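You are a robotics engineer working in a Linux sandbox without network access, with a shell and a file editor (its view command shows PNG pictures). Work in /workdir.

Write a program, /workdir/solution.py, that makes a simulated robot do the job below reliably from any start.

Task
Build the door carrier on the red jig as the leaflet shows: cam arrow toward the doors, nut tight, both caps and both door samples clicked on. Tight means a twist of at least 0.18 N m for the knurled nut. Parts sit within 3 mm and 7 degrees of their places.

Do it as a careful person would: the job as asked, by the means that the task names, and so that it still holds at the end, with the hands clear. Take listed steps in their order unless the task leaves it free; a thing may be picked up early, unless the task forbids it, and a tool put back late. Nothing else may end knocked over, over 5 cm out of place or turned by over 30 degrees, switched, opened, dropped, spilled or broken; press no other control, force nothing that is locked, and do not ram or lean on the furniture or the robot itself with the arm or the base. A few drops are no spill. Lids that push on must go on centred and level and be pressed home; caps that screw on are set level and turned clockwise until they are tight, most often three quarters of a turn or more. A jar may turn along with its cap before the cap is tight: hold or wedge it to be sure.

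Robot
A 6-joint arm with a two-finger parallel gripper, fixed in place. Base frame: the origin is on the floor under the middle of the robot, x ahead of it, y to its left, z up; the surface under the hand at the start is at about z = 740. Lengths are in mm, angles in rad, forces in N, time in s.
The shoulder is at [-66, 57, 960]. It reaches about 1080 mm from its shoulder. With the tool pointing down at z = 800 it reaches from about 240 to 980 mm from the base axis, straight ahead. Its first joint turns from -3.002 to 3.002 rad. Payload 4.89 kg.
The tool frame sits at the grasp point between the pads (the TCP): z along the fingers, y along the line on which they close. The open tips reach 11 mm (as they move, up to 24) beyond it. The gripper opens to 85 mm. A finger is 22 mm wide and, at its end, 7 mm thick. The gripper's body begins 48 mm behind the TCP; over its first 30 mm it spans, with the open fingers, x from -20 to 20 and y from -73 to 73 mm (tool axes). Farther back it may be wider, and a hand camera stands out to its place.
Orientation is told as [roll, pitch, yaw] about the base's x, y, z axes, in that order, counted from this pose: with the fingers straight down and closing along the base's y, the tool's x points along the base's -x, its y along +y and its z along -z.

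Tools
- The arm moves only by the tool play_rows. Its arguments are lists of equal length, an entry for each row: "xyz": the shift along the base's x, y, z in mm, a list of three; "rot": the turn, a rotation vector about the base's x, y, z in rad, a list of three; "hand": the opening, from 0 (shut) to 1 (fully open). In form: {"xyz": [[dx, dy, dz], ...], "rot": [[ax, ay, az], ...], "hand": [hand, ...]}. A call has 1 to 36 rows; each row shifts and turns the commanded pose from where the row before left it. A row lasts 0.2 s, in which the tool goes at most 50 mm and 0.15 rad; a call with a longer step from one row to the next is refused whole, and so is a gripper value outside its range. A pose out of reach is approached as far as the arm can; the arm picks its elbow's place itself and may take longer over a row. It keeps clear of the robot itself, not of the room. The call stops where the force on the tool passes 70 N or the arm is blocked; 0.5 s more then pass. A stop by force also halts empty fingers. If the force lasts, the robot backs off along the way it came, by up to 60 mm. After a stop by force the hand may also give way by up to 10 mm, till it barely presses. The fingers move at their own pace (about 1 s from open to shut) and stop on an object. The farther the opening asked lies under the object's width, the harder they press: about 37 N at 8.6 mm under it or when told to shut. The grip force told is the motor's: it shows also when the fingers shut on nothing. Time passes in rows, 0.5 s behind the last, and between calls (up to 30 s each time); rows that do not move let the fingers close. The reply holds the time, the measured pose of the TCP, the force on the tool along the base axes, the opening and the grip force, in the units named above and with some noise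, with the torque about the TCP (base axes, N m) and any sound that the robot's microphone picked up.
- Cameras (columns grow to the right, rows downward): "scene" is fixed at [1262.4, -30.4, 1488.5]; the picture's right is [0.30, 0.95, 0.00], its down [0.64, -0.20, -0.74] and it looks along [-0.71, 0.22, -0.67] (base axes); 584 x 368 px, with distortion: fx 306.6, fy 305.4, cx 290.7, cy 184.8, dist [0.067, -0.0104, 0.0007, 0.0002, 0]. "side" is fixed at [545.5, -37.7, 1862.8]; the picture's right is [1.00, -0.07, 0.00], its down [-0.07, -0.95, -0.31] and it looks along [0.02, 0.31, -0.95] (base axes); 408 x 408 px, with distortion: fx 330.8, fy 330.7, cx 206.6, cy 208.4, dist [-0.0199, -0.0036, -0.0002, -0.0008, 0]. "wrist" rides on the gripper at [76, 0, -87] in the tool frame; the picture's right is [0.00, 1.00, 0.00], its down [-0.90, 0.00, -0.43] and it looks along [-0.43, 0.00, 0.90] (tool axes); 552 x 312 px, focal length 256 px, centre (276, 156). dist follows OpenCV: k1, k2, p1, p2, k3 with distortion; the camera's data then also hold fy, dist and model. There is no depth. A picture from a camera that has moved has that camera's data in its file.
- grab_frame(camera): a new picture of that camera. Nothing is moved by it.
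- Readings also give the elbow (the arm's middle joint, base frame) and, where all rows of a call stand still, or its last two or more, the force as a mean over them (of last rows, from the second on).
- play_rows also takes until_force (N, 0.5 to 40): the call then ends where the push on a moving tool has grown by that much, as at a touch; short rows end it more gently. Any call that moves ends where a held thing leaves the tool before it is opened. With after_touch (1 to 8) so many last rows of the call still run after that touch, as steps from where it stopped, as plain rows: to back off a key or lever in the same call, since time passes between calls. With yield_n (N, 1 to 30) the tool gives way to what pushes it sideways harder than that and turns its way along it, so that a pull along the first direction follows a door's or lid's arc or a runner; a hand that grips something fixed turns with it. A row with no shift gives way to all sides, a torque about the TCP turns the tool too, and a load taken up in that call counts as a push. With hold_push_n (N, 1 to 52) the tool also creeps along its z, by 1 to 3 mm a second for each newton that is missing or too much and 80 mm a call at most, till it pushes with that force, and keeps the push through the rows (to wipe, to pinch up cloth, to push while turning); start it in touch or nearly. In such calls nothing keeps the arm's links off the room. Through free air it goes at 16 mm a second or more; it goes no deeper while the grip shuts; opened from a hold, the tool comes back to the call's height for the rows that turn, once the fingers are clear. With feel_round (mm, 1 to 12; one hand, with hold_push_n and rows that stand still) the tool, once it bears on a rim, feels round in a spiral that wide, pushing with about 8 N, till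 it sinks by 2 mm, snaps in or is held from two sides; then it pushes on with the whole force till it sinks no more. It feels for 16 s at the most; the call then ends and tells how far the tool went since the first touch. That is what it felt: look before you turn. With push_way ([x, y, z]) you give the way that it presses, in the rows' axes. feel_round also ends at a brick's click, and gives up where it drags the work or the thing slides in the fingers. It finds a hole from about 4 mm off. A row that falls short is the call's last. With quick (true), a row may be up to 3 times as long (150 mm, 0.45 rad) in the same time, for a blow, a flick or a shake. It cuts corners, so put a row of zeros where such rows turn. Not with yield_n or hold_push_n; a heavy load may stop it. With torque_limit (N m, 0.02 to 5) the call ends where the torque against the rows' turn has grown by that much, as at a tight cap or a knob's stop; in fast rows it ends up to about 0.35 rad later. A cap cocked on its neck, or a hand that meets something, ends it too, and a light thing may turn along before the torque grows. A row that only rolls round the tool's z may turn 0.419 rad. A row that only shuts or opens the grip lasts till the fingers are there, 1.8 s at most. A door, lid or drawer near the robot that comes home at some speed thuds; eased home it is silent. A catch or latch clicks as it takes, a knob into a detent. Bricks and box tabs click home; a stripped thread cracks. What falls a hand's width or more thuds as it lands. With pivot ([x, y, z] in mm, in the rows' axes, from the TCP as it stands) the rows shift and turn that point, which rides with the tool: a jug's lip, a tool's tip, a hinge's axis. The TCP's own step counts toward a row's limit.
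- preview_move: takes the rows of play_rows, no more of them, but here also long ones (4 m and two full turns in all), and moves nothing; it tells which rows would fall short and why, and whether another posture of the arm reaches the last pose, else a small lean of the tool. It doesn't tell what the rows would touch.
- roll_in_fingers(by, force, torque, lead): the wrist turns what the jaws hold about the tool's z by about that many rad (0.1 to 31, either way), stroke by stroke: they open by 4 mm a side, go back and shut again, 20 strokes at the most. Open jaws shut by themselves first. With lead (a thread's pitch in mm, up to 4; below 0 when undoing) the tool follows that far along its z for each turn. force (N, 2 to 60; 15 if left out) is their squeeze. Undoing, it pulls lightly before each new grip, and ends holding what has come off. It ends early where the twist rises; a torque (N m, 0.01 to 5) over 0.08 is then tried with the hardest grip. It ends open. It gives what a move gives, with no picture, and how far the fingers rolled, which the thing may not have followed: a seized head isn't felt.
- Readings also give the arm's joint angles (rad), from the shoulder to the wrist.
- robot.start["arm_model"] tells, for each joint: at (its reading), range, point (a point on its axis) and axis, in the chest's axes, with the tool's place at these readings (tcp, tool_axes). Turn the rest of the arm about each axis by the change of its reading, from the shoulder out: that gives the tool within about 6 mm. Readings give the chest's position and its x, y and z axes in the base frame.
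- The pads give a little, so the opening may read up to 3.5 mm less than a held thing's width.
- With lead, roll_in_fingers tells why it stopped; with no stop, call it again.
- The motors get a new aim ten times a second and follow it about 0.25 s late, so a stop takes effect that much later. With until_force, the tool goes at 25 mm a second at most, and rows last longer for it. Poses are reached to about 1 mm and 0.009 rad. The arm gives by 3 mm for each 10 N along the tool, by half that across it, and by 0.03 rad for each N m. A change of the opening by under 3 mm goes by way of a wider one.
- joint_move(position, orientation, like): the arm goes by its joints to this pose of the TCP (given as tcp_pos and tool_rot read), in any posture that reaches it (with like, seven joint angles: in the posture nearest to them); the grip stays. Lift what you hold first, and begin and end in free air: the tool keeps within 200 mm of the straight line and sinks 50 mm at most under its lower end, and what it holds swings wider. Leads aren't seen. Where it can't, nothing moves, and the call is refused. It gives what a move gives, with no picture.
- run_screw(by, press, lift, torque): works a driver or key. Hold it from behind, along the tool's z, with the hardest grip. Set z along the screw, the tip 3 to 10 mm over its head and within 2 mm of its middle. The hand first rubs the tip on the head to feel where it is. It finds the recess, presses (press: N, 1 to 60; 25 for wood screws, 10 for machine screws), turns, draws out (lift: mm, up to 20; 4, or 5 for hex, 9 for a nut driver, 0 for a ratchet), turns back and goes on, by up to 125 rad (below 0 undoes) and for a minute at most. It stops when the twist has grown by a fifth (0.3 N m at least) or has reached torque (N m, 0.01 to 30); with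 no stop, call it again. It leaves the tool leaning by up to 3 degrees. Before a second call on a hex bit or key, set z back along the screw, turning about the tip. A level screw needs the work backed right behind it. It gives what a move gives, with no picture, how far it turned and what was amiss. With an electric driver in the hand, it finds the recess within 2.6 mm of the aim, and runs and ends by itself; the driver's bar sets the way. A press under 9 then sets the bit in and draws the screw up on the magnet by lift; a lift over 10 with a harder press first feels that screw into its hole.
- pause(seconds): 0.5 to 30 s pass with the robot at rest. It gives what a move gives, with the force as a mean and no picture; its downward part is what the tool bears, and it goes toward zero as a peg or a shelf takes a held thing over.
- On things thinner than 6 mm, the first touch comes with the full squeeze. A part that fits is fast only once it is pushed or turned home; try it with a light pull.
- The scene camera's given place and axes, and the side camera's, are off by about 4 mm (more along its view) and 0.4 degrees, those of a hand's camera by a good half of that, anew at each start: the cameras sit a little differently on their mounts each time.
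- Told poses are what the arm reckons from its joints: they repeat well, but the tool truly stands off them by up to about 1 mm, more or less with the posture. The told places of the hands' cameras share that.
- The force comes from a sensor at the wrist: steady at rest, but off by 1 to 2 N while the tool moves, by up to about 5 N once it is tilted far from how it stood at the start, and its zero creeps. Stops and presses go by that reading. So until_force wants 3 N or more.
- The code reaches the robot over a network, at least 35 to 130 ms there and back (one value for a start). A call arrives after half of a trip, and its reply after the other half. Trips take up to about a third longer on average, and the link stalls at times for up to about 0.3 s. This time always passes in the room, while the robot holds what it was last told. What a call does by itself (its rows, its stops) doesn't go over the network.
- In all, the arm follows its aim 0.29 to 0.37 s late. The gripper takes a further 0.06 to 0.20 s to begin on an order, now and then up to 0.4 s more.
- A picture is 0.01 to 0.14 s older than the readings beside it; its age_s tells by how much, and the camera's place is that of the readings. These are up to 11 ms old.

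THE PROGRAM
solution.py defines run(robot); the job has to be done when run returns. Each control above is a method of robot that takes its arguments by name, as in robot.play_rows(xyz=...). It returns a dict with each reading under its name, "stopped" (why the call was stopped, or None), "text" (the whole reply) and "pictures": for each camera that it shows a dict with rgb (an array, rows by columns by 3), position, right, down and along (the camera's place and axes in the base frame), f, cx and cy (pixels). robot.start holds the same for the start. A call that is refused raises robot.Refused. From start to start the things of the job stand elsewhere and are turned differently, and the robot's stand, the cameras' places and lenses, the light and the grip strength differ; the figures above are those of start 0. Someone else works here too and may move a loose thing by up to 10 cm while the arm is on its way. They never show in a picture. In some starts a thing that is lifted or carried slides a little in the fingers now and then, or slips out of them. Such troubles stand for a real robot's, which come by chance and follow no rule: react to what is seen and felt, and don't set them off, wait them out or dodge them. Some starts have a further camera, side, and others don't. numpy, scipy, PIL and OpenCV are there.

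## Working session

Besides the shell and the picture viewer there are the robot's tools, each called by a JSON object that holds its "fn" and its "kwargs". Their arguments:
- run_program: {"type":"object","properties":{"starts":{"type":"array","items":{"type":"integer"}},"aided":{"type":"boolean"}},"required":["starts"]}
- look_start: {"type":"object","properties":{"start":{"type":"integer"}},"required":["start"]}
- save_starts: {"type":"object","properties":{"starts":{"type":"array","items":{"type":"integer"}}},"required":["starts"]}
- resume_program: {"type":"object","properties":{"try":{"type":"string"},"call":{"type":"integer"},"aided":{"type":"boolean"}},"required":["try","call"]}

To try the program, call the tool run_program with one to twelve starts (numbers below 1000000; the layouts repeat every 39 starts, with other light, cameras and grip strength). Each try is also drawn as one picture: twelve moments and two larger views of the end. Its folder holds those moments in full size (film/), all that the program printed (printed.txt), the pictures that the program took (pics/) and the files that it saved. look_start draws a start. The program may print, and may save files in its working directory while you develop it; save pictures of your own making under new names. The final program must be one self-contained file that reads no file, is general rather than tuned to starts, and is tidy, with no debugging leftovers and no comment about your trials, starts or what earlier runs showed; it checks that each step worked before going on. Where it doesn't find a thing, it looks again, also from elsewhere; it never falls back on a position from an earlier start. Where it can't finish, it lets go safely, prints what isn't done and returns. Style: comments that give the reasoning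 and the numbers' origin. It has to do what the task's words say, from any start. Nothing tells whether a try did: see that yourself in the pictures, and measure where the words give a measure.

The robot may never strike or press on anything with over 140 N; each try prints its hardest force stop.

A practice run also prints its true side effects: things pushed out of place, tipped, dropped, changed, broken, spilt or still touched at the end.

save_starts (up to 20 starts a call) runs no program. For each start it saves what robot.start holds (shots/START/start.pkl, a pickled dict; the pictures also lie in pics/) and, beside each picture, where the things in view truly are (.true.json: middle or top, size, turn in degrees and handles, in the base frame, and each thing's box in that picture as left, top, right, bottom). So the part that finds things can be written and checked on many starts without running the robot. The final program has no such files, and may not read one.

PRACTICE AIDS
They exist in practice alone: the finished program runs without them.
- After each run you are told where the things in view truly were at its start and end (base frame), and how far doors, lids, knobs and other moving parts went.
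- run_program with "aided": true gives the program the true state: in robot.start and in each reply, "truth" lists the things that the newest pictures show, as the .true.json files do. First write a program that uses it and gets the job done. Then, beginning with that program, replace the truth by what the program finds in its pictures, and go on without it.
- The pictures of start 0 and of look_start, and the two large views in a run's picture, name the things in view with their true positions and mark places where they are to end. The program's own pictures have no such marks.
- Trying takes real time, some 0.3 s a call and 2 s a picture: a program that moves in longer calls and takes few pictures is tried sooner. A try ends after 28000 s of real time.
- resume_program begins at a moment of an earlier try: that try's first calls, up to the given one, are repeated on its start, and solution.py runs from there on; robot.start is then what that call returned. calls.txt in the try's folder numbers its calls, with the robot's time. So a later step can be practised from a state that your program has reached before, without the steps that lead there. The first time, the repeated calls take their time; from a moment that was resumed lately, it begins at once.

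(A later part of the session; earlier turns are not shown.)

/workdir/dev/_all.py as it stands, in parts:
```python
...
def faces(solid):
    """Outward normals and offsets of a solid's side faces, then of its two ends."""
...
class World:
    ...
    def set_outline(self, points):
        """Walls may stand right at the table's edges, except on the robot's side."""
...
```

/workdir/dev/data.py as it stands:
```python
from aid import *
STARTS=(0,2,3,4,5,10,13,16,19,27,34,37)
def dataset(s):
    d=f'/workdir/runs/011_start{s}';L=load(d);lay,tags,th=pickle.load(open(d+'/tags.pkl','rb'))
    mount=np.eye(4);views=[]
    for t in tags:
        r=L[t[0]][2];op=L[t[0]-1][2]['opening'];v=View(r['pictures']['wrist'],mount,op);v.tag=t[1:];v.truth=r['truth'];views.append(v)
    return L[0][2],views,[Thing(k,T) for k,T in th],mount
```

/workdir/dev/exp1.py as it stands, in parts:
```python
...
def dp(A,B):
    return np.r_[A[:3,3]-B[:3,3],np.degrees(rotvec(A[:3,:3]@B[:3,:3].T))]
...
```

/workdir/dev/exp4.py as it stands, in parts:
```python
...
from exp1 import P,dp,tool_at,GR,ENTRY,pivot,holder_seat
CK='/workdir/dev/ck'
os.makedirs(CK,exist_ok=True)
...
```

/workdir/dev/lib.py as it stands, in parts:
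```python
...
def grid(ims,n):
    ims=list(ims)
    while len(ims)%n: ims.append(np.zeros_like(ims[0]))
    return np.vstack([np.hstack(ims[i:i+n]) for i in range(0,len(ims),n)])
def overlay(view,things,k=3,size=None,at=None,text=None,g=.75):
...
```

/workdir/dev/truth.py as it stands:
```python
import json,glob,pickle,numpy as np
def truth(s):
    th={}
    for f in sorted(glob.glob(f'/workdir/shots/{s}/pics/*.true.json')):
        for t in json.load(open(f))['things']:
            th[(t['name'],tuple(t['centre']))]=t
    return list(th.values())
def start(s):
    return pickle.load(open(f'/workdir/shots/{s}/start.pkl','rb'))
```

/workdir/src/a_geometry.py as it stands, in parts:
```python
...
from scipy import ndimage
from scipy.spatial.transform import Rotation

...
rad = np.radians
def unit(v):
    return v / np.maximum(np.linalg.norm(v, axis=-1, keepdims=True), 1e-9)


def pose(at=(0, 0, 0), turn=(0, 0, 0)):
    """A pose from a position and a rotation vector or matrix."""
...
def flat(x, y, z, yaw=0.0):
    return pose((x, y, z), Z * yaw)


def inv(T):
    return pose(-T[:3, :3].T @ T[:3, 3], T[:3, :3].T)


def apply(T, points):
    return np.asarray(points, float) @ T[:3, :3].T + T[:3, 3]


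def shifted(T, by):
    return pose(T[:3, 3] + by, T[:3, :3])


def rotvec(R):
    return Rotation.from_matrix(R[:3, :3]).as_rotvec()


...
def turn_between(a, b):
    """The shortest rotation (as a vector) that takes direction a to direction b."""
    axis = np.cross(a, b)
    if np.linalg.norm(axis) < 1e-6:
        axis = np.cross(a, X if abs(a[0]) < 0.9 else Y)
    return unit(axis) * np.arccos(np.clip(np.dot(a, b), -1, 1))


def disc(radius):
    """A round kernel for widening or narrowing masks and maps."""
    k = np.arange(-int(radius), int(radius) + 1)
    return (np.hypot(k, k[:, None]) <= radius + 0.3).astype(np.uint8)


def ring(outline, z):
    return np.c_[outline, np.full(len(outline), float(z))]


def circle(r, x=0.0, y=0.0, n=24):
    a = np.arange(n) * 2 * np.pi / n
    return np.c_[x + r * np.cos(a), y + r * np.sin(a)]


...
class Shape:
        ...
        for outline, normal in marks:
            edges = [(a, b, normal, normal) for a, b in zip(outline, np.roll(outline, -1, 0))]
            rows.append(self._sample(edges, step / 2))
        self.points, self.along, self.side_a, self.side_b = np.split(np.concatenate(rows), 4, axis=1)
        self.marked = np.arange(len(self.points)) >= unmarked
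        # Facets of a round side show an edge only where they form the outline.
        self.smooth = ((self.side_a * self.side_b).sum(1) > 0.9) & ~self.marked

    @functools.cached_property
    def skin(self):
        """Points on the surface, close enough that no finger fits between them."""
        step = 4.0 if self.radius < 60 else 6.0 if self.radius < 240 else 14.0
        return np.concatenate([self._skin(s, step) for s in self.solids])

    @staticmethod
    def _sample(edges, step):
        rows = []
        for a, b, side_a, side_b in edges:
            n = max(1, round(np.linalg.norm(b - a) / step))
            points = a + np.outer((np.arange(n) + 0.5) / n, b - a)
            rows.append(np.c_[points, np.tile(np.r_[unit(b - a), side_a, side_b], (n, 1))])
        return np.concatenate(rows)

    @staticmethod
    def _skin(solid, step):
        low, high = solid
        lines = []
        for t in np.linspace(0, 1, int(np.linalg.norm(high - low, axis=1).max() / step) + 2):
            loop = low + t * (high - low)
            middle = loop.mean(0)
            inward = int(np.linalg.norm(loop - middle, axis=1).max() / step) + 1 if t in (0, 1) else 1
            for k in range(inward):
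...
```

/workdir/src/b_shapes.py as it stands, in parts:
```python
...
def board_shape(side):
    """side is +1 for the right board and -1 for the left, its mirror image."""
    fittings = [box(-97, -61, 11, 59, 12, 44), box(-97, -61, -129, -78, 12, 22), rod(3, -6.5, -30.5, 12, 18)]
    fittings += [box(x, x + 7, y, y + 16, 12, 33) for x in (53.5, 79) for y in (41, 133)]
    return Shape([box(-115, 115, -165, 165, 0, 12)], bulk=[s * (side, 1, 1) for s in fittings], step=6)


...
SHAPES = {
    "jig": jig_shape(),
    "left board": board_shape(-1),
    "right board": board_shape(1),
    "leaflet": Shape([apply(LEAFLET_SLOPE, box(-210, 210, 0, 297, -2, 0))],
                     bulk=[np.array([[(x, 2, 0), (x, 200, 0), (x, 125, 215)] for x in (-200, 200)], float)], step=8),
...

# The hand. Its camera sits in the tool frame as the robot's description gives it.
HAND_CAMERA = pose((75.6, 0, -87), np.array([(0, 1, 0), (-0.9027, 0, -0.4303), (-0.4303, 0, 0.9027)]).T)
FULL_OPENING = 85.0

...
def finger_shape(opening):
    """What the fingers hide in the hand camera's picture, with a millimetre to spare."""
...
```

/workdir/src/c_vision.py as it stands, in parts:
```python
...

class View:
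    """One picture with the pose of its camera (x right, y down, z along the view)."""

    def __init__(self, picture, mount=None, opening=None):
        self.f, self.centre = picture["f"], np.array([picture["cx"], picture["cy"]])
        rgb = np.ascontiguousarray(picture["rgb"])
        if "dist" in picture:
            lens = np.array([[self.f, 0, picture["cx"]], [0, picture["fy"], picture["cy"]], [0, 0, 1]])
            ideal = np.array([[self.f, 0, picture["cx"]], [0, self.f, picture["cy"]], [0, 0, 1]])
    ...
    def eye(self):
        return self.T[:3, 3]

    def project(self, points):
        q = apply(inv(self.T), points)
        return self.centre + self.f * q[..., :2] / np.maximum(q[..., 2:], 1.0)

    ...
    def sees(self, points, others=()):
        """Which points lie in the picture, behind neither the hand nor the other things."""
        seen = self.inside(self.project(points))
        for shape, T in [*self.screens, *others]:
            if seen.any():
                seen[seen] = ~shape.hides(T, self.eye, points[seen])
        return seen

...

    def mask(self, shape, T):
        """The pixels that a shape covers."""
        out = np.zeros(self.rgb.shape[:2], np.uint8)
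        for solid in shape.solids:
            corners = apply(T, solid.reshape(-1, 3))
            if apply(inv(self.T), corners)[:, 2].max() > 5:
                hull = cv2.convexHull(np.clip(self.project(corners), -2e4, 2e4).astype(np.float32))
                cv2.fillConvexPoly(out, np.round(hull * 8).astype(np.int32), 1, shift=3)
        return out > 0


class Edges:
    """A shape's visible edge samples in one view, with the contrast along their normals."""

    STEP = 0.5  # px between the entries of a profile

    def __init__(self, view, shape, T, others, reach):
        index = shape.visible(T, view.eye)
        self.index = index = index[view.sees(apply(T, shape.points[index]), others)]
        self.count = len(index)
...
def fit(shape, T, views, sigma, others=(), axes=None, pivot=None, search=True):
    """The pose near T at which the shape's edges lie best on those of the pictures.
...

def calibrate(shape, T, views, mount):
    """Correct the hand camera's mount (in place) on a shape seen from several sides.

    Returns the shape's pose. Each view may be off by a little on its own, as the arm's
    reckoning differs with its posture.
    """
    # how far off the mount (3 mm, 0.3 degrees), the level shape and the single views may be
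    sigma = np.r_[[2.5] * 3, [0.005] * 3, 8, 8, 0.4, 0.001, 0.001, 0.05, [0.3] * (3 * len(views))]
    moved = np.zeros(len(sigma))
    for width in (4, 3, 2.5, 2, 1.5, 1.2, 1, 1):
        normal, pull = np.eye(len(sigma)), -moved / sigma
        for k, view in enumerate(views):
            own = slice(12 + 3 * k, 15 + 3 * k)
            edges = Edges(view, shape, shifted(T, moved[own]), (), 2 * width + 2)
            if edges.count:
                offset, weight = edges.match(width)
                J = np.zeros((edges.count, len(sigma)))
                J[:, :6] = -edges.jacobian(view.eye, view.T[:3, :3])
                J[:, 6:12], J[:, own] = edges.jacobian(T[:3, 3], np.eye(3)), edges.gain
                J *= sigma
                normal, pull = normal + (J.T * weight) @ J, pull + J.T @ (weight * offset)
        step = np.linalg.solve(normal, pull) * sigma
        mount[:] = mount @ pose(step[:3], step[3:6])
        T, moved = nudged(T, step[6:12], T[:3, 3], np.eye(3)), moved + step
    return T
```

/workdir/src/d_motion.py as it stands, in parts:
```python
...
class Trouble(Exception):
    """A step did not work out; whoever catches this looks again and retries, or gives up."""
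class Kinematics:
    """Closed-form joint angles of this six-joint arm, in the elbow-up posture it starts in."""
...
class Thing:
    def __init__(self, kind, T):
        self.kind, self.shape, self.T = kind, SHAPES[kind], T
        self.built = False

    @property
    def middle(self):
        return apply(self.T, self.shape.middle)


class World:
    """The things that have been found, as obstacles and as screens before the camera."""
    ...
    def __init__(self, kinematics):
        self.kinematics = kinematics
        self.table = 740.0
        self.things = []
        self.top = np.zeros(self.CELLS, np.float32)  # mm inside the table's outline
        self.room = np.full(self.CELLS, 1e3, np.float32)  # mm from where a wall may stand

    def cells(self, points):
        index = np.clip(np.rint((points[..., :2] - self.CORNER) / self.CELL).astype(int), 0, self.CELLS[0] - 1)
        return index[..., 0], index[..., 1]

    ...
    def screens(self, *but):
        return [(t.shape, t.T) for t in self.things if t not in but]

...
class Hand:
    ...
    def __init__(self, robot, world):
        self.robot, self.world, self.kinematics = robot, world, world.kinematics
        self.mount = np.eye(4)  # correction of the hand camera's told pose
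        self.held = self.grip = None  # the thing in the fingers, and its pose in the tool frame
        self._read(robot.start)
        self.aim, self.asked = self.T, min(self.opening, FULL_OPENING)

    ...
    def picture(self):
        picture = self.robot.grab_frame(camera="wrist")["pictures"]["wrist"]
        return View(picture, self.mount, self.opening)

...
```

```bash
cd /workdir && python - <<'E'
import re
p='src/a_geometry.py';s=open(p).read()
s=s.replace("from scipy.spatial.transform import Rotation","from scipy.spatial import ConvexHull\nfrom scipy.spatial.transform import Rotation")
s=s.replace('''    @staticmethod
    def _sample(edges, step):''','''    @functools.cached_property
    def centre(self):
        """The centre of mass, taking all solids to be equally dense."""
        corners = [s.reshape(-1, 3) for s in self.solids]
        return np.average([c.mean(0) for c in corners], 0, [ConvexHull(c).volume for c in corners])

    def lowest(self, T):
        return apply(T, self.corners)[:, 2].min()

    def lying(self, R, x, y, level):
        """The pose, turned by R, that touches the level and has its middle over (x, y)."""
        T = pose(turn=R[:3, :3]) @ pose(-self.middle)
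        return shifted(T, (x, y, level - self.lowest(T)))

    @staticmethod
    def _sample(edges, step):''')
open(p,'w').write(s)
p='src/c_vision.py';s=open(p).read()
old=s[s.index('class View:'):s.index('    @property\n    def eye')]
new='''# Colours as (log red/green, log blue/green), counted from the table's own blue, which takes
# out the light's and the camera's cast. Shadows leave these alone. Black and white are "grey".
COLOURS = {"table": [(0, 0)], "wood": [(0.33, -0.45)], "red": [(0.58, -0.16), (0.9, -0.2)],
           "blue": [(-0.16, 0.23)], "brass": [(0.38, -0.85)], "grey": [(0.18, -0.16)]}


def chroma(rgb):
    logs = np.log(cv2.GaussianBlur(rgb.astype(np.float32), (0, 0), 0.7) + 8)
    return logs[..., ::2] - logs[..., 1:2]


class Camera:
    """What all pictures of one camera share: the correction of its told pose, and its cast."""

    def __init__(self, *pictures):
        self.mount = np.eye(4)
        self.cast = np.array([-0.13, 0.06])  # the table in neutral light
        seen = np.concatenate([chroma(p["rgb"])[::3, ::3].reshape(-1, 2) for p in pictures])
        for _ in range(5):
            near = seen[np.linalg.norm(seen - self.cast, axis=1) < 0.09]
            self.cast = np.median(near, axis=0) if len(near) > 100 else self.cast


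class View:
    """One picture with the pose of its camera (x right, y down, z along the view)."""

    def __init__(self, picture, camera=None, opening=None):
        self.f, self.centre = picture["f"], np.array([picture["cx"], picture["cy"]])
        rgb = np.ascontiguousarray(picture["rgb"])
        if "dist" in picture:
            lens = np.array([[self.f, 0, picture["cx"]], [0, picture["fy"], picture["cy"]], [0, 0, 1]])
            ideal = np.array([[self.f, 0, picture["cx"]], [0, self.f, picture["cy"]], [0, 0, 1]])
            rgb = cv2.undistort(rgb, lens, np.array(picture["dist"], float), None, ideal)
        self.rgb, self.camera = rgb, camera or Camera(picture)
        axes = Rotation.from_matrix(np.array([picture[k] for k in ("right", "down", "along")]).T)
        self.told = pose(picture["position"], axes.as_matrix())
        self.screens = []  # (shape, pose) of what stands before everything else
        if opening is not None:
            self.screens.append((finger_shape(round(opening)), self.told @ inv(HAND_CAMERA)))

    @functools.cached_property
    def levels(self):
        return self.rgb.astype(np.float32)

    @functools.cached_property
    def tones(self):
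        """For each of the COLOURS, and for "white", how well each pixel matches it (0 to 1)."""
        seen = chroma(self.rgb) - self.camera.cast.astype(np.float32)
        far = np.array([np.min([np.hypot(seen[..., 0] - a, seen[..., 1] - b) for a, b in spots], axis=0)
                        for spots in COLOURS.values()])
        share = np.exp((far.min(0) - far) / 0.025)
        tones = dict(zip(COLOURS, (share / share.sum(0)).astype(np.float16)))
        light = self.rgb.mean(2)
        tones["white"] = tones["grey"] * (light > 1.25 * np.average(light, weights=tones["table"] + 1e-4))
        return tones

    @property
    def T(self):
        return self.told @ self.camera.mount

'''
s=s.replace(old,new)
old=s[s.index('    def mask(self'):s.index('class Edges:')]
new='''    def mask(self, solids, T):
        """The pixels that these solids of a thing at T cover."""
        corners = [apply(T, solid.reshape(-1, 3)) for solid in solids]
        return painted(self.rgb.shape[:2], [self.project(c) for c in corners if ((c - self.eye) @ self.T[:3, 2]).max() > 5])


def painted(size, point_sets):
    """A mask of the convex hulls of some sets of (column, row) points."""
    out = np.zeros(size, np.uint8)
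    for points in point_sets:
        hull = cv2.convexHull(np.clip(points, -2e4, 2e4).astype(np.float32))
        cv2.fillConvexPoly(out, np.round(hull * 8).astype(np.int32), 1, shift=3)
    return out


'''
s=s.replace(old,new)
s=s.replace("def calibrate(shape, T, views, mount):","def calibrate(shape, T, views):").replace("        mount[:] = mount @ pose(step[:3], step[3:6])","        views[0].camera.mount = views[0].camera.mount @ pose(step[:3], step[3:6])").replace("Correct the hand camera's mount (in place) on","Correct the hand camera's mount on")
open(p,'w').write(s)
p='src/d_motion.py';s=open(p).read()
s=s.replace('''        self.mount = np.eye(4)  # correction of the hand camera's told pose
''','''        self.camera = Camera(robot.start["pictures"]["wrist"])
''').replace("View(picture, self.mount, self.opening)","View(picture, self.camera, self.opening)")
open(p,'w').write(s)
p='dev/data.py';s=open(p).read()
s=s.replace("mount=np.eye(4);","mount=Camera(L[0][2]['pictures']['wrist']);")
open(p,'w').write(s)
p='src/b_shapes.py';s=open(p).read()
s=s.replace('''

# The hand. Its camera''','''ROUND = ("nut", "bush", "cap")  # any turn about their own z is as good as another
COLOUR_OF = {**dict.fromkeys(SHAPES, "grey"), "jig": "red", "left board": "wood", "right board": "wood",
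             "leaflet": "white", "damper": "blue", "bush": "brass"}


@functools.lru_cache(None)
def rests(kind):
    """The turns (upright first) in which a part lies still: tipping it by 13 degrees lifts it."""
    shape, ups = SHAPES[kind], [Z]
    if shape.radius > 150:
        return [np.eye(4)]
    for up in -ConvexHull(shape.corners).equations[:, :3]:
        tipped = apply(pose(turn=turn_between(Z, up)), unit(ring(circle(np.tan(rad(13))), 1)))
        heights = ((shape.centre - shape.corners) @ np.r_[[up], tipped].T).max(0)
        like = [np.cos(np.arccos(u[2]) - np.arccos(np.clip(up[2], -1, 1))) if kind in ROUND else u @ up for u in ups]
        if heights[0] < heights[1:].min() + 0.06 and max(like) < np.cos(rad(8)):
            ups.append(unit(up))
    return [pose(turn=turn_between(up, Z)) for up in ups]


# The hand. Its camera''')
open(p,'w').write(s)
E
cat > src/e_find.py <<'E'


# ======================================================================================
# Finding things: colour tells where to try, outlines which way round, edges the exact pose
# ======================================================================================

def hidden_pixels(view, world, level, but):
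    """Where the hand, or a known thing that rises well above the level, covers the picture."""
    out = np.zeros(view.rgb.shape[:2], np.uint8)
    for shape, T in view.screens + world.screens(*but):
        out |= view.mask([s for s in shape.solids if apply(T, s)[..., 2].max() > level + 15 or shape.radius < 150], T)
    return cv2.dilate(out, disc(2)) | (view.rgb.max(2) == 0)


class Evidence:
    """How much some views speak for one colour, drawn on level grids as if seen from above."""

    UNKNOWN = 0.4  # what a hidden place counts, between 0 (another colour) and 1

    def __init__(self, world, views, colour, but=(), level=None):
        self.world, self.views, self.maps = world, views, []
        for view in views:
            covered = hidden_pixels(view, world, world.table if level is None else level, but)
            self.maps.append(np.where(covered, self.UNKNOWN, view.tones[colour]).astype(np.float32))

    def plans(self, centre, cells, cell):
        """One grid for each view (rows along y), with `cells` cells on each side of the centre."""
        steps = np.arange(-cells, cells + 1) * cell
        points = centre + np.stack([*np.meshgrid(steps, steps), np.zeros((len(steps),) * 2)], -1)
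        return points, [cv2.remap(m, v.project(points).astype(np.float32), None, cv2.INTER_LINEAR,
                                  borderValue=self.UNKNOWN) for v, m in zip(self.views, self.maps)]

    def blobs(self, centre, reach, radius, count):
        """The likeliest middles, best first, of patches of about that radius on the table."""
        cell = np.clip(radius / 5, 3, 8)
        points, plans = self.plans(centre, int(reach / cell), cell)
        known = [np.abs(p - self.UNKNOWN) > 0.01 for p in plans]
        plan = sum(p * k for p, k in zip(plans, known)) / (sum(known) + 0.3)
        plan = (plan * (self.world.top[self.world.cells(points)] > -10)).astype(np.float32)
        patch = (cv2.GaussianBlur(plan, (0, 0), 0.6 * radius / cell)
                 - 0.8 * cv2.GaussianBlur(plan, (0, 0), 1.5 * radius / cell))
        peaks = (patch >= ndimage.maximum_filter(patch, int(1.4 * radius / cell) | 1)) & (patch > 0.04)
        return points[peaks][np.argsort(-patch[peaks])[:count]]

    def stencil(self, kind, T, view, centre, cells, cell):
        """Weights on a grid: the thing's coloured outline as that view sees it, less a rim round it."""
        def outline(solids):
            rays = [apply(T, s.reshape(-1, 3)) - view.eye for s in solids]
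            on_grid = [view.eye + r * (centre[2] - view.eye[2]) / np.minimum(r[:, 2:], -1) for r in rays]
            return painted((2 * cells + 1,) * 2, [(p - centre)[:, :2] / cell + cells for p in on_grid])
        solids = SHAPES[kind].solids
        inner = outline(solids) > outline(solids[1:2] if kind == "jig" else [])  # the jig's plate is grey
        rim = cv2.dilate(inner.astype(np.uint8), disc(3)) > inner
        return (inner / max(inner.sum(), 1) - 0.7 * rim / max(rim.sum(), 1)).astype(np.float32)

    def match(self, kind, T):
        """1 where the views show just this outline in this colour, 0 where they show none of it."""
        return self.search(kind, [T], 0)[0][0]

    def search(self, kind, poses, reach):
        """(match, pose) for each of some poses, shifted level by up to `reach` to where it suits best."""
        shape = SHAPES[kind]
        cell = np.clip(shape.radius / 22, 0.8, 6)
        own, free = int(1.5 * shape.radius / cell) + 4, int(reach / cell)
        centre = np.mean([apply(T, shape.middle) for T in poses], axis=0)
        plans = self.plans(centre, own + free, cell)[1]
        shown = [(v, p) for v, p in zip(self.views, plans) if np.abs(p - self.UNKNOWN).mean() > 0.04]
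        found = []
        for T in poses if shown else ():
            score = sum(cv2.matchTemplate(p, self.stencil(kind, T, v, centre, own, cell), cv2.TM_CCORR) for v, p in shown)
            _, best, _, (x, y) = cv2.minMaxLoc(score / len(shown))
            found.append((best, shifted(T, np.array([x - free, y - free, 0]) * cell)))
        return sorted(found, key=lambda f: -f[0]) or [(0.0, poses[0])]


def alike(kind, A, B, mm, angle):
    shape = SHAPES[kind]
    turned = np.arccos(np.clip(A[:3, 2] @ B[:3, 2], -1, 1)) if kind in ROUND else np.linalg.norm(rotvec(A @ inv(B)))
    return np.linalg.norm(apply(A, shape.middle) - apply(B, shape.middle)) < mm and turned < angle


def poses_at(kind, x, y, level):
    """The thing in each of its rests and at all yaws."""
    shape = SHAPES[kind]
    step = 6 if shape.radius > 150 else 10 if shape.radius > 60 else 15
    return [shape.lying(flat(0, 0, 0, yaw) @ rest, x, y, level) for rest in rests(kind)
            for yaw in rad(np.arange(0, 1 if kind in ROUND and abs(rest[2, 2]) > 0.9 else 360, step))]


def distinct(kind, found, count, mm=10, angle=rad(35)):
    kept = []
    for match, T in sorted(found, key=lambda f: -f[0]):
        if len(kept) < count and not any(alike(kind, T, other, mm, angle) for _, other in kept):
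            kept.append((match, T))
    return kept


def find_large(world, views, kind, centre, reach, count=1, but=()):
    """Fits, best first, of the jig, a board or the leaflet, which stand level on the table."""
    shape = SHAPES[kind]
    evidence = Evidence(world, views, COLOUR_OF[kind], but)
    fits = []
    for x, y, _ in evidence.blobs(np.r_[centre[:2], world.table + shape.middle[2] * (kind != "jig")], reach, 130, count + 1):
        found = evidence.search(kind, poses_at(kind, x, y, world.table), 110)
        for match, T in distinct(kind, found, 3, 30, rad(15)):
            result = fit(shape, T, views, [8, 8, 0, 0, 0, 0.05], world.screens(*but))
            result.match = evidence.match(kind, result.T)
            fits.append(result)
    return sorted(fits, key=lambda f: -f.score - f.match)
E
cat > /tmp/a.py <<'E'
import sys; sys.path.insert(0,'/workdir/dev')
from data import *
from exp1 import dp
for k in SHAPES: print(k,SHAPES[k].centre,[tuple(np.round(r[2,:3],2).tolist()) for r in rests(k)])
for s in STARTS:
    st,views,things,cam=dataset(s);W=World(Kinematics(st));W.top[:]=100
    V=[v for v in views if v.tag[0]=='high'];t0=time.time();tt=lambda k:[t for t in things if t.kind==k][0]
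    f=find_large(W,V,'jig',np.array([500,250]),700);print(s,'jig',dp(f[0].T,tt('jig').T)[[0,1,5]],np.array([(x.score,x.match) for x in f[:2]]).ravel(),end=' ')
    W.things.append(Thing('jig',f[0].T))
    f=find_large(W,V,'right board',W.things[0].middle,600,2)
    for k in ('left board','right board'):
        g=[x for x in f if np.linalg.norm((x.T-tt(k).T)[:3,3])<20];print(f.index(g[0]),np.array([g[0].score,g[0].match]),end=' ')
    S=[View(p) for c,p in st['pictures'].items() if c!='wrist']
    f=find_large(W,V+S,'leaflet',W.things[0].middle,500);print('leaf',dp(f[0].T,tt('leaflet').T)[[0,1,5]],np.array([(x.score,x.match) for x in f[:2]]).ravel(),round(time.time()-t0,1))
E
python /tmp/a.py
```

```text
jig [ -0.   -57.67  31.11] [(0.0, 0.0, 1.0)]
left board [5.19 0.93 7.58] [(0.0, 0.0, 1.0)]
right board [-5.19  0.93  7.58] [(0.0, 0.0, 1.0)]
leaflet [  0.   108.04  73.53] [(0.0, 0.0, 1.0)]
arm [95.82 -0.   -5.39] [(0.0, 0.0, 1.0), (0.12, 0.0, -0.99), (0.1, 0.16, -0.98), (0.1, -0.16, -0.98), (0.17, 0.0, 0.99), (-1.0, 0.0, 0.0), (0.0, 1.0, 0.0), (0.0, -1.0, 0.0)]
left holder [22.4   3.87 13.39] [(0.0, 0.0, 1.0), (0.0, 1.0, 0.0), (0.0, -1.0, 0.0), (0.0, 0.0, -1.0), (1.0, 0.0, 0.0), (-1.0, 0.0, 0.0)]
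right holder [22.4  -3.87 13.39] [(0.0, 0.0, 1.0), (0.0, 1.0, 0.0), (0.0, -1.0, 0.0), (0.0, 0.0, -1.0), (1.0, 0.0, 0.0), (-1.0, 0.0, 0.0)]
door [-0.   -6.5  53.58] [(0.0, 0.0, 1.0), (0.0, 0.92, -0.4), (0.0, -0.86, 0.52), (0.0, 0.0, -1.0), (0.68, -0.73, 0.0), (-0.68, -0.73, 0.0), (0.0, 1.0, 0.0)]
damper [0.49 0.   9.46] [(0.0, 0.0, 1.0), (1.0, 0.0, 0.0), (0.0, -1.0, 0.0), (0.0, 1.0, 0.0), (0.0, 0.0, -1.0)]
cam [-5.59  0.    6.  ] [(0.0, 0.0, 1.0), (1.0, -0.08, 0.0), (1.0, 0.08, -0.0), (0.0, 0.0, -1.0)]
nut [-0.  -0.   7.5] [(0.0, 0.0, 1.0), (-0.88, 0.47, -0.0), (0.0, 0.0, -1.0)]
bush [-0. -0.  4.] [(0.0, 0.0, 1.0), (-0.88, 0.47, 0.0), (0.0, 0.0, -1.0)]
cap [-0.    0.    6.95] [(0.0, 0.0, 1.0), (-1.0, 0.1, 0.0), (0.0, 0.0, -1.0)]
0 jig [1.38 0.43 0.09] [0.53 0.86 0.31 0.78] 0 [0.7  0.62] 2 [0.63 0.63] leaf [ 0.14 -0.45 -0.05] [0.8  0.42 0.25 0.34] 4.2
2 jig [-1.46  0.54  0.48] [0.5  0.83 0.14 0.55] 0 [0.67 0.64] 2 [0.65 0.46] leaf [ -6.21 -10.26   1.62] [0.51 0.25 0.1  0.22] 4.0
3 jig [ 0.73 -4.2  -0.22] [0.59 0.86 0.29 0.72] 2 [0.61 0.63] 0 [0.64 0.64] leaf [ 0.11 -0.47  0.06] [0.68 0.46 0.31 0.37] 3.9
4 jig [ 7.63  1.76 -0.37] [0.56 0.88 0.2  0.56] 2 [0.63 0.46] 0 [0.71 0.59] leaf [0.32 0.38 0.05] [0.6  0.33 0.52 0.36] 4.2
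5 jig [1.27 0.08 0.05] [0.56 0.8  0.21 0.59] 0 [0.57 0.61] 2 [0.65 0.43] leaf [ 0.3   0.69 -0.05] [0.65 0.38 0.35 0.33] 4.7
10 jig [-3.04 -3.4  -0.47] [0.6  0.79 0.26 0.67] 0 [0.67 0.62] Traceback (most recent call last):
  File "/tmp/a.py", line 12, in <module>
    g=[x for x in f if np.linalg.norm((x.T-tt(k).T)[:3,3])<20];print(f.index(g[0]),np.array([g[0].score,g[0].match]),end=' ')
                                                                             ~^^^
IndexError: list index out of range
```

```bash
cd /workdir && python - <<'E'
p='src/a_geometry.py';s=open(p).read()
old=s[s.index('        corners = [s.reshape(-1, 3) for s in self.solids]\n        return np.average'):s.index('    def lowest')]
new='''        pieces = []
        for solid in self.solids:
            corners = solid.reshape(-1, 3)
            pieces += [np.r_[face, [corners.mean(0)]] for face in corners[ConvexHull(corners).simplices]]
        return np.average(np.mean(pieces, 1), 0, np.abs(np.linalg.det(np.diff(pieces, axis=1))))

'''
s=s.replace(old,new);open(p,'w').write(s)
E
cat > /tmp/b.py <<'E'
import sys; sys.path.insert(0,'/workdir/dev')
from data import *
st,views,things,cam=dataset(int(sys.argv[1]));print(cam.cast)
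pal=np.array([(200,120,60),(100,190,240),(0,0,255),(255,0,0),(0,200,200),(128,128,128)],float)
V=views[:3]+[View(p) for c,p in st['pictures'].items() if c=='scene']
ims=[]
for v in V:
    c=(np.dstack([v.tones[k] for k in COLOURS]).astype(float)@pal+v.tones['white'][...,None].astype(float)*120).clip(0,255).astype(np.uint8)
    ims+=[cv2.resize(overlay(v,[(t.shape,t.T) for t in things if t.shape.radius>150],1),(552,312)),cv2.resize(c,(552,312))]
cv2.imwrite('/workdir/v/a.png',grid(ims,2))
E
python /tmp/b.py 10
```

```text
[-0.18  0.08]
```

View /workdir/v/a.png

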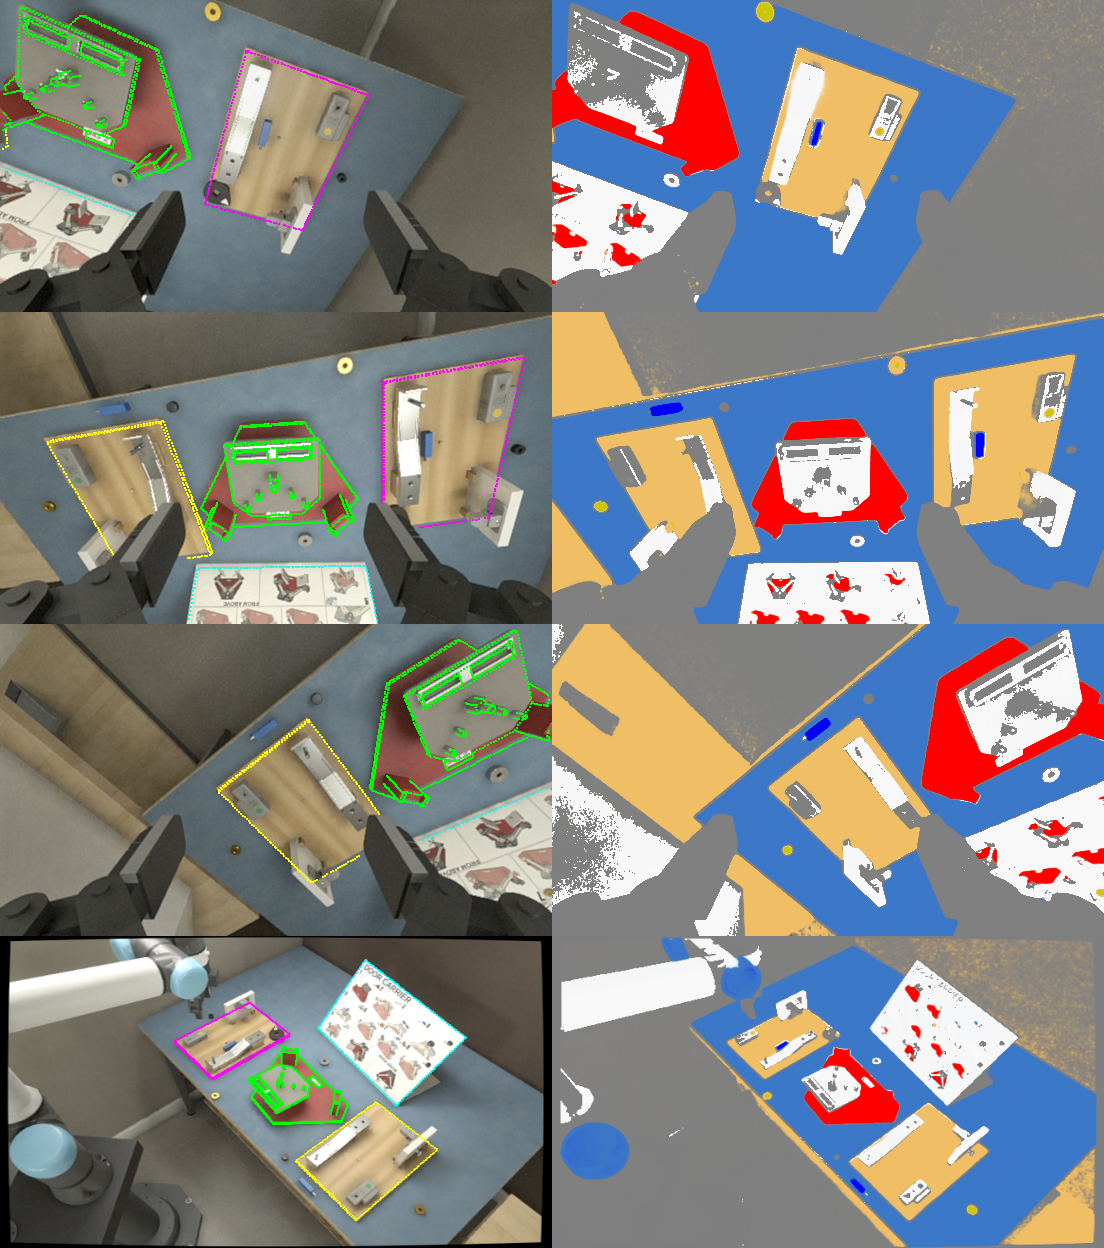

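```bash
cd /workdir && python - <<'E'
p='src/e_find.py';s=open(p).read()
s=s[:s.index('def find_large')]+'''def find_table(world, views):
    """The table is the largest patch of its own blue."""
    points, plans = Evidence(world, views, "table").plans(np.r_[world.kinematics.foot[:2], world.table], 150, 10)
    labels, count = ndimage.label(ndimage.binary_opening(np.max(plans, 0) > 0.6))
    if count:
        world.set_outline(points[labels == 1 + np.bincount(labels.ravel())[1:].argmax()])
    return count > 0


def find_large(world, views, kind, centre, reach, but=()):
    """The best fit near a centre of the jig, a board or the leaflet, which stand level on the table."""
    shape, best = SHAPES[kind], Fit(None, 0.0, 0)
    evidence = Evidence(world, views, COLOUR_OF[kind], but)
    for x, y, _ in evidence.blobs(np.r_[centre[:2], world.table + shape.middle[2] * (kind != "jig")], reach, 130, 3):
        for match, T in distinct(kind, evidence.search(kind, poses_at(kind, x, y, world.table), 110), 3, 30, rad(15)):
            result = fit(shape, T, views, [8, 8, 0, 0, 0, 0.05], world.screens(*but))
            if match > 0.15 and result.score * result.count > best.score * best.count:
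                best = result
        if best.score > 0.5:
            break
    return best.T if best.score > 0.33 else None


def board_load(side):
    """The kinds that a board has seats for, with their poses on it."""
    return [("arm", flat(-79 * side, 54.7, 44, rad(-90))), ("door", flat(60.8 * side, 94.8, 12, rad(90 * side))),
            (f"{SIDES[side]} holder", flat(67.5 * side + 1.5, -125, 12, rad(90)))]


def identify_board(world, views, T):
    """A board's slab looks the same either way round; what stands in its seats tells them apart."""
    evidence = Evidence(world, views, "grey")
    options = [(sum(evidence.search(kind, [T @ turn @ seat], 6)[0][0] for kind, seat in board_load(side)), side, k, turn)
               for side in SIDES for k, turn in enumerate((np.eye(4), flat(0, 0, 0, np.pi)))]
    _, side, _, turn = max(options)
    return side, T @ turn


def support_levels(world, x, y, radius):
    """Heights of the level faces (table, boards, the jig's base) within `radius` of a place."""
    levels = {world.table}
    for thing in world.all("left board", "right board", "jig"):
        slab, (normals, offsets) = thing.shape.solids[0], thing.shape.faces[0]
        outside = (normals[:-2] @ apply(inv(thing.T), (x, y, 0)) - offsets[:-2]).max()
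        if outside < radius:
            levels.add(world.table + slab[1, 0, 2])
        if outside < -radius:
            levels.discard(world.table)
    return sorted(levels)


def worth(result):
    """Edges that are found speak for a pose, those that ought to show and do not against it."""
    return result.count * (result.score - 0.3)


def locate(world, evidence, kind, x, y, reach, but=(), tries=10):
    """The best fit of a loose part near a place, in whatever way it lies; .match is set on it."""
    shape, views, others = SHAPES[kind], evidence.views, world.screens(*but)
    found = [f for level in support_levels(world, x, y, shape.radius + reach)
             for f in evidence.search(kind, poses_at(kind, x, y, level), reach)]
    fits = []
    for match, T in distinct(kind, found, tries, 6):
        if match < 0.6 * max(f[0] for f in found):
            break
        level = fit(shape, T, views, [1.5, 1.5, 0, 0, 0, 0.1], others)
        tipped = fit(shape, level.T, views, [1.5, 1.5, 2.5, 0.17, 0.17, 0.08], others)
        for result, doubt in ((level, 1.0), (tipped, 0.88)):  # a free fit always finds a little more
            result.match = evidence.match(kind, result.T)
            fits.append((doubt * max(worth(result), 1) * result.match, len(fits), result))
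    return max(fits)[2] if fits else None
'''
open(p,'w').write(s)
p='src/b_shapes.py';s=open(p).read()
s=s.replace('ROUND = (','SIDES = {1: "right", -1: "left"}\nROUND = (')
open(p,'w').write(s)
E
cat >> dev/data.py <<'E'
from exp1 import dp
def big_world(st,views,say=False):
    W=World(Kinematics(st));V=[v for v in views if v.tag[0]=='high'];S=[View(p) for c,p in st['pictures'].items() if c!='wrist']
    find_table(W,V+S)
    T=find_large(W,V,'jig',np.array([500,250]),700);W.things.append(Thing('jig',T));jig=W.things[0]
    W.things.append(Thing('leaflet',find_large(W,V+S,'leaflet',jig.middle,500)))
    J=[v for v in views if v.tag[0]=='jig'];jig.T=calibrate(jig.shape,jig.T,J)
    for k in range(2):
        T=find_large(W,V,'right board',jig.middle,600);side,T=identify_board(W,V,T)
        W.things.append(Thing(SIDES[side]+' board',T));W.things+=[Thing(k,T@S) for k,S in board_load(side)]
    return W
E
cat > /tmp/a.py <<'E'
import sys; sys.path.insert(0,'/workdir/dev')
from data import *
for s in STARTS:
    st,views,things,cam=dataset(s);t0=time.time()
    W=big_world(st,views);out=[]
    for t in W.things:
        u=min([u for u in things if u.kind==t.kind],key=lambda u:np.linalg.norm(u.middle-t.middle));d=dp(t.T,u.T);out.append('%s %.0f/%.1f'%(t.kind[:4],np.hypot(*d[:2]),d[5]))
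    print(s,' '.join(out),'area %.2f'%((W.top>0).sum()*25e-6),round(time.time()-t0,1))
E
python /tmp/a.py
```

```text
0 jig 1/0.2 leaf 0/-0.1 righ 1/0.2 arm 1/0.2 door 1/0.2 righ 2/0.2 left 2/-0.2 arm 1/-0.2 door 2/-0.2 left 4/-0.2 area 1.01 5.1
2 jig 1/0.3 leaf 12/1.6 left 2/0.0 arm 2/0.0 door 1/0.0 left 2/0.0 righ 2/0.0 arm 1/0.0 door 1/0.0 righ 2/0.0 area 1.26 4.9
3 jig 2/-0.2 leaf 0/0.1 left 1/0.1 arm 1/0.1 door 1/0.1 left 3/0.1 righ 3/-0.2 arm 2/-0.2 door 2/-0.2 righ 3/-0.2 area 1.06 3.9
4 jig 7/-0.5 leaf 0/0.1 left 7/-0.6 arm 7/-0.6 door 7/-0.6 left 7/-0.6 righ 10/-0.6 arm 10/-0.6 door 9/-0.6 righ 8/-0.6 area 1.09 3.1
5 jig 1/0.2 leaf 1/-0.1 left 1/-0.0 arm 1/-0.0 door 2/-0.0 left 3/-0.0 righ 0/0.3 arm 0/0.3 door 0/0.3 righ 0/0.3 area 1.03 3.4
10 jig 3/0.3 leaf 0/-0.0 left 4/0.6 arm 3/0.6 door 4/0.6 left 6/0.6 righ 2/0.4 arm 2/0.4 door 2/0.4 righ 1/0.4 area 1.10 3.2
13 jig 2/0.2 leaf 1/-0.1 left 3/0.2 arm 3/0.2 door 3/0.2 left 3/0.2 left 3/0.2 arm 3/0.2 door 3/0.2 left 3/0.2 area 1.44 3.1
16 jig 1/0.6 leaf 2/-0.2 left 2/0.1 arm 1/0.1 door 1/0.1 left 4/0.1 righ 1/0.1 arm 1/0.1 door 2/0.1 righ 2/0.1 area 1.04 3.2
19 jig 1/-0.0 leaf 6/0.0 righ 2/0.0 arm 2/0.0 door 1/0.0 righ 2/0.0 righ 2/-0.1 arm 2/-0.1 door 2/-0.1 righ 2/-0.1 area 1.02 4.9
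27 jig 1/-0.4 leaf 11/0.2 left 2/-0.1 arm 2/-0.1 door 2/-0.1 left 3/-0.1 righ 2/-0.4 arm 3/-0.4 door 3/-0.4 righ 2/-0.4 area 0.98 3.4
34 jig 1/0.8 leaf 3/-0.2 left 6/1.3 arm 6/1.3 door 7/1.3 left 8/1.3 righ 0/0.4 arm 1/0.4 door 2/0.4 righ 1/0.4 area 3.98 3.6
37 jig 1/-0.1 leaf 54/2.1 left 2/-0.0 arm 2/-0.0 door 1/-0.0 left 1/-0.0 righ 2/-0.1 arm 2/-0.1 door 2/-0.1 righ 2/-0.1 area 1.04 3.3
```

```bash
cd /workdir && cat > /tmp/b.py <<'E'
import sys; sys.path.insert(0,'/workdir/dev')
from data import *
pal=np.array([(200,120,60),(100,190,240),(0,0,255),(255,0,0),(0,200,200),(128,128,128)],float);ims=[]
for s in (34,13,37):
  st,views,things,cam=dataset(s);W=big_world(st,views)
  for c,p in st['pictures'].items():
    if c=='wrist': continue
    v=View(p);print(s,c,v.camera.cast)
    c=(np.dstack([v.tones[k] for k in COLOURS]).astype(float)@pal+v.tones['white'][...,None].astype(float)*120).clip(0,255).astype(np.uint8)
    ims+=[cv2.resize(overlay(v,[(t.shape,t.T) for t in W.things if t.shape.radius>150],1),(400,280)),cv2.resize(c,(400,280))]
cv2.imwrite('/workdir/v/a.png',grid(ims,4))
E
python /tmp/b.py
```

```text
34 scene [-0.13  0.1 ]
34 side [-0.02 -0.06]
13 scene [-0.14  0.08]
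13 side [-0.13  0.07]
37 scene [-0.17  0.13]
37 side [-0.14  0.1 ]
```

View /workdir/v/a.png

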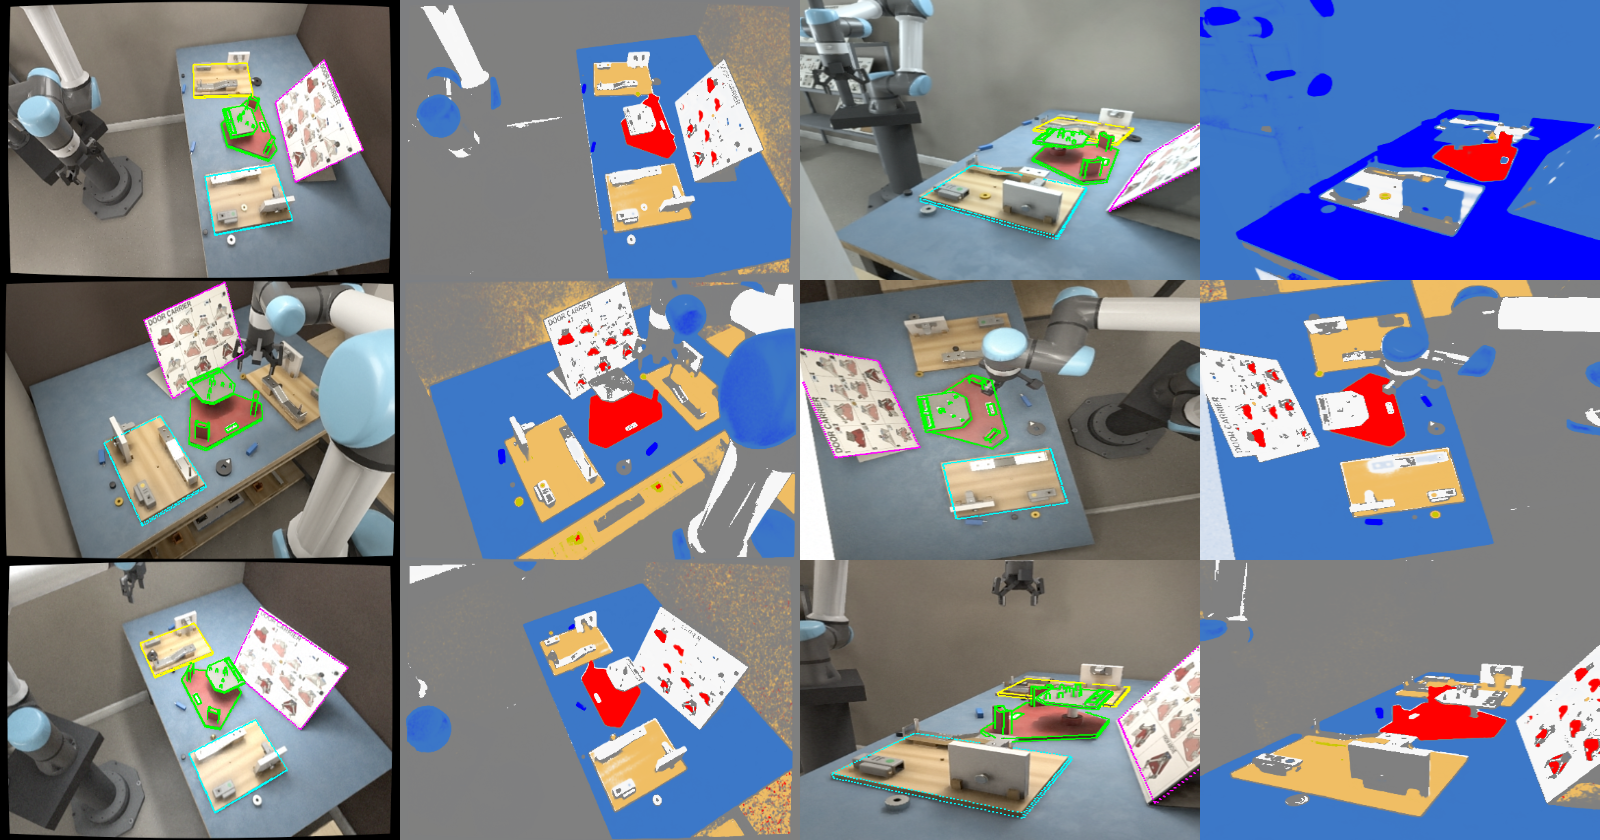

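```bash
cd /workdir && python - <<'E'
p='src/c_vision.py';s=open(p).read()
old=s[s.index('    def __init__(self, *pictures):'):s.index('class View:')]
new='''    def __init__(self):
        self.mount = np.eye(4)
        self.cast = np.array([-0.13, 0.07])  # the table in neutral light

    def learn_cast(self, views):
        """The table is the bluest thing that fills a good part of the pictures."""
        seen = np.concatenate([chroma(v.rgb)[::3, ::3].reshape(-1, 2) for v in views])
        self.cast = np.median(seen[np.argsort(seen[:, 0] - seen[:, 1])[:len(seen) // 8]], axis=0)
        for _ in range(5):
            off = np.linalg.norm(seen - self.cast, axis=1)
            self.cast = np.median(seen[off < off.min() + 0.07], axis=0)


'''
s=s.replace(old,new)
s=s.replace("self.rgb, self.camera = rgb, camera or Camera(picture)\n","self.rgb, self.camera = rgb, camera or Camera()\n        if camera is None:\n            self.camera.learn_cast([self])\n")
s=s.replace('''"grey": [(0.18, -0.16)]}''','''"grey": [(0.18, -0.16)],
           "robot": [(-0.15, 0.02)]}''')
open(p,'w').write(s)
p='src/d_motion.py';s=open(p).read()
s=s.replace('Camera(robot.start["pictures"]["wrist"])','Camera()');open(p,'w').write(s)
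p='dev/data.py';s=open(p).read()
s=s.replace("Camera(L[0][2]['pictures']['wrist'])","Camera()").replace("    return L[0][2],views","    mount.learn_cast(views[:3])\n    return L[0][2],views");open(p,'w').write(s)
p='src/e_find.py';s=open(p).read()
s=s.replace('''        for match, T in distinct(kind, evidence.search(kind, poses_at(kind, x, y, world.table), 110), 3, 30, rad(15)):
''','''        if any(COLOUR_OF[t.kind] == COLOUR_OF[kind] and np.hypot(*(t.middle[:2] - (x, y))) < 200
               for t in world.things if t not in but):
            continue
        for match, T in distinct(kind, evidence.search(kind, poses_at(kind, x, y, world.table), 110), 3, 30, rad(15)):
''');open(p,'w').write(s)
E
cat > /tmp/b.py <<'E'
import sys; sys.path.insert(0,'/workdir/dev')
from data import *
import truth as tr
p=dataset(13)[0]['pictures']['scene'];v=View(p);print(np.percentile((chroma(v.rgb)-v.camera.cast)[100:190,490:570].reshape(-1,2),[5,50,95],0))
o=[]
for s in range(39):
    st=tr.start(s);W=World(Kinematics(st));V=[View(p) for c,p in st['pictures'].items() if c=='scene'];find_table(W,V)
    e=Evidence(W,V,'red');b=e.blobs(np.r_[0,0,745],1200,130,1)
    j=[t for t in tr.truth(s) if t['name']=='carrier jig'][0]['centre'];o.append('%d:%.2f/%.0f'%(s,(W.top>0).sum()*25e-6,np.linalg.norm((b[0]-j)[:2]) if len(b) else -1))
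print(*o)
E
python /tmp/b.py; python /tmp/a.py | awk '{print $1,$6,$14,$(NF-1)}' | tr '\n' ';'
```

```text
[[-0.02 -0.04]
 [-0.    0.  ]
 [ 0.1   0.01]]
0:0.91/47 1:0.96/24 2:1.03/70 3:0.87/59 4:0.99/45 5:0.91/75 6:0.99/42 7:0.82/21 8:0.79/83 9:0.78/38 10:0.97/77 11:1.00/52 12:0.61/26 13:0.19/-1 14:0.87/51 15:0.98/20 16:1.01/62 17:0.99/40 18:1.02/15 19:0.99/79 20:0.86/51 21:0.67/58 22:0.99/34 23:0.67/49 24:1.02/23 25:1.01/29 26:0.59/25 27:0.81/52 28:0.94/37 29:0.81/41 30:0.82/81 31:0.89/74 32:0.14/-1 33:0.67/47 34:0.99/67 35:1.08/47 36:0.55/13 37:1.01/40 38:0.94/22
0 righ left 1.01;2 left righ 1.06;3 left righ 0.99;4 righ left 1.03;5 left righ 1.03;10 left righ 1.00;13 left righ 1.32;16 left righ 1.04;19 righ left 1.02;27 left righ 0.98;34 left righ 1.03;37 left righ 1.04;
```

```bash
cd /workdir && python - <<'E'
p='src/c_vision.py';s=open(p).read()
old=s[s.index('    def learn_cast(self, views):'):s.index('class View:')]
new='''    def learn_cast(self, seen):
        """Take the table's colour from chroma samples, of which most are the table's."""
        self.cast = np.median(seen, axis=0)
        for _ in range(4):
            off = np.linalg.norm(seen - self.cast, axis=1)
            self.cast = np.median(seen[off < off.min() + 0.07], axis=0)


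'''
s=s.replace(old,new)
s=s.replace("        if camera is None:\n            self.camera.learn_cast([self])\n","")
s=s.replace('''"robot": [(-0.15, 0.02)]}''','''"robot": [(-0.17, 0.03)]}''')
open(p,'w').write(s)
p='src/e_find.py';s=open(p).read()
old=s[s.index('def find_table'):s.index('def find_large')]
new='''def find_table(world, overviews, pictures):
    """Set the table's outline and the cameras' casts. Returns views of the fixed cameras' pictures.

    In the hand camera's overviews the table is the bluest eighth. The fixed cameras also
    see the robot's blue caps, so they learn the table's colour where the overviews show it.
    """
    def largest_patch(views):
        points, plans = Evidence(world, views, "table").plans(np.r_[world.kinematics.foot[:2], world.table], 150, 10)
        labels, count = ndimage.label(ndimage.binary_opening(np.max(plans, 0) > 0.6))
        if not count:
            raise Trouble("the table is not in sight")
        return points[labels == 1 + np.bincount(labels.ravel())[1:].argmax()]

    seen = np.concatenate([chroma(v.rgb)[::3, ::3].reshape(-1, 2) for v in overviews])
    overviews[0].camera.learn_cast(seen[np.argsort(seen[:, 0] - seen[:, 1])[:len(seen) // 8]])
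    near_part, fixed = largest_patch(overviews), []
    for view in map(View, pictures):
        x, y = view.project(near_part[view.sees(near_part)]).astype(int).T
        if len(x) > 300:
            view.camera.learn_cast(chroma(view.rgb)[y, x])
            fixed.append(view)
    world.set_outline(largest_patch(overviews + fixed))
    return fixed


'''
s=s.replace(old,new);open(p,'w').write(s)
p='src/d_motion.py';s=open(p).read()
s=s.replace("self.top = np.zeros(self.CELLS, np.float32)","self.top = np.full(self.CELLS, 1e3, np.float32)");open(p,'w').write(s)
p='dev/data.py';s=open(p).read()
s=s.replace("    mount.learn_cast(views[:3])\n","").replace("S=[View(p) for c,p in st['pictures'].items() if c!='wrist']\n    find_table(W,V+S)","S=find_table(W,V,[p for c,p in st['pictures'].items() if c!='wrist'])");open(p,'w').write(s)
E
cat > /tmp/b.py <<'E'
import sys; sys.path.insert(0,'/workdir/dev')
from data import *
import truth as tr
o=[]
for s in range(39):
    st=tr.start(s);W=World(Kinematics(st));V=[View(p,None,85 if c=='wrist' else None) for c,p in st['pictures'].items() if c!='side']
    e=Evidence(W,V,'red');b=e.blobs(np.r_[0,0,745],1100,130,1)
    j=[t for t in tr.truth(s) if t['name']=='carrier jig'][0]['centre'];o.append('%.0f'%(np.linalg.norm((b[0]-j)[:2]) if len(b) else -1))
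print(*o)
E
python /tmp/b.py; python /tmp/a.py | awk '{print $1,$5,$6,$14,$(NF-1)}' | tr '\n' ';'
```

```text
29 26 52 49 65 68 29 21 65 36 45 45 21 29 34 23 62 28 15 76 37 44 37 38 16 37 23 52 36 36 56 55 46 29 67 47 21 28 22
0 0/-0.1 righ left 1.01;2 12/1.6 left righ 1.06;3 0/0.1 left righ 0.99;4 0/0.1 left righ 1.03;5 1/-0.1 left righ 1.03;10 0/-0.0 left righ 1.00;13 0/-0.1 left righ 1.01;16 2/-0.2 left righ 1.04;19 6/-0.0 righ left 1.02;27 11/0.2 left righ 0.98;34 5/-0.6 left righ 1.03;37 54/2.1 left righ 1.04;
```

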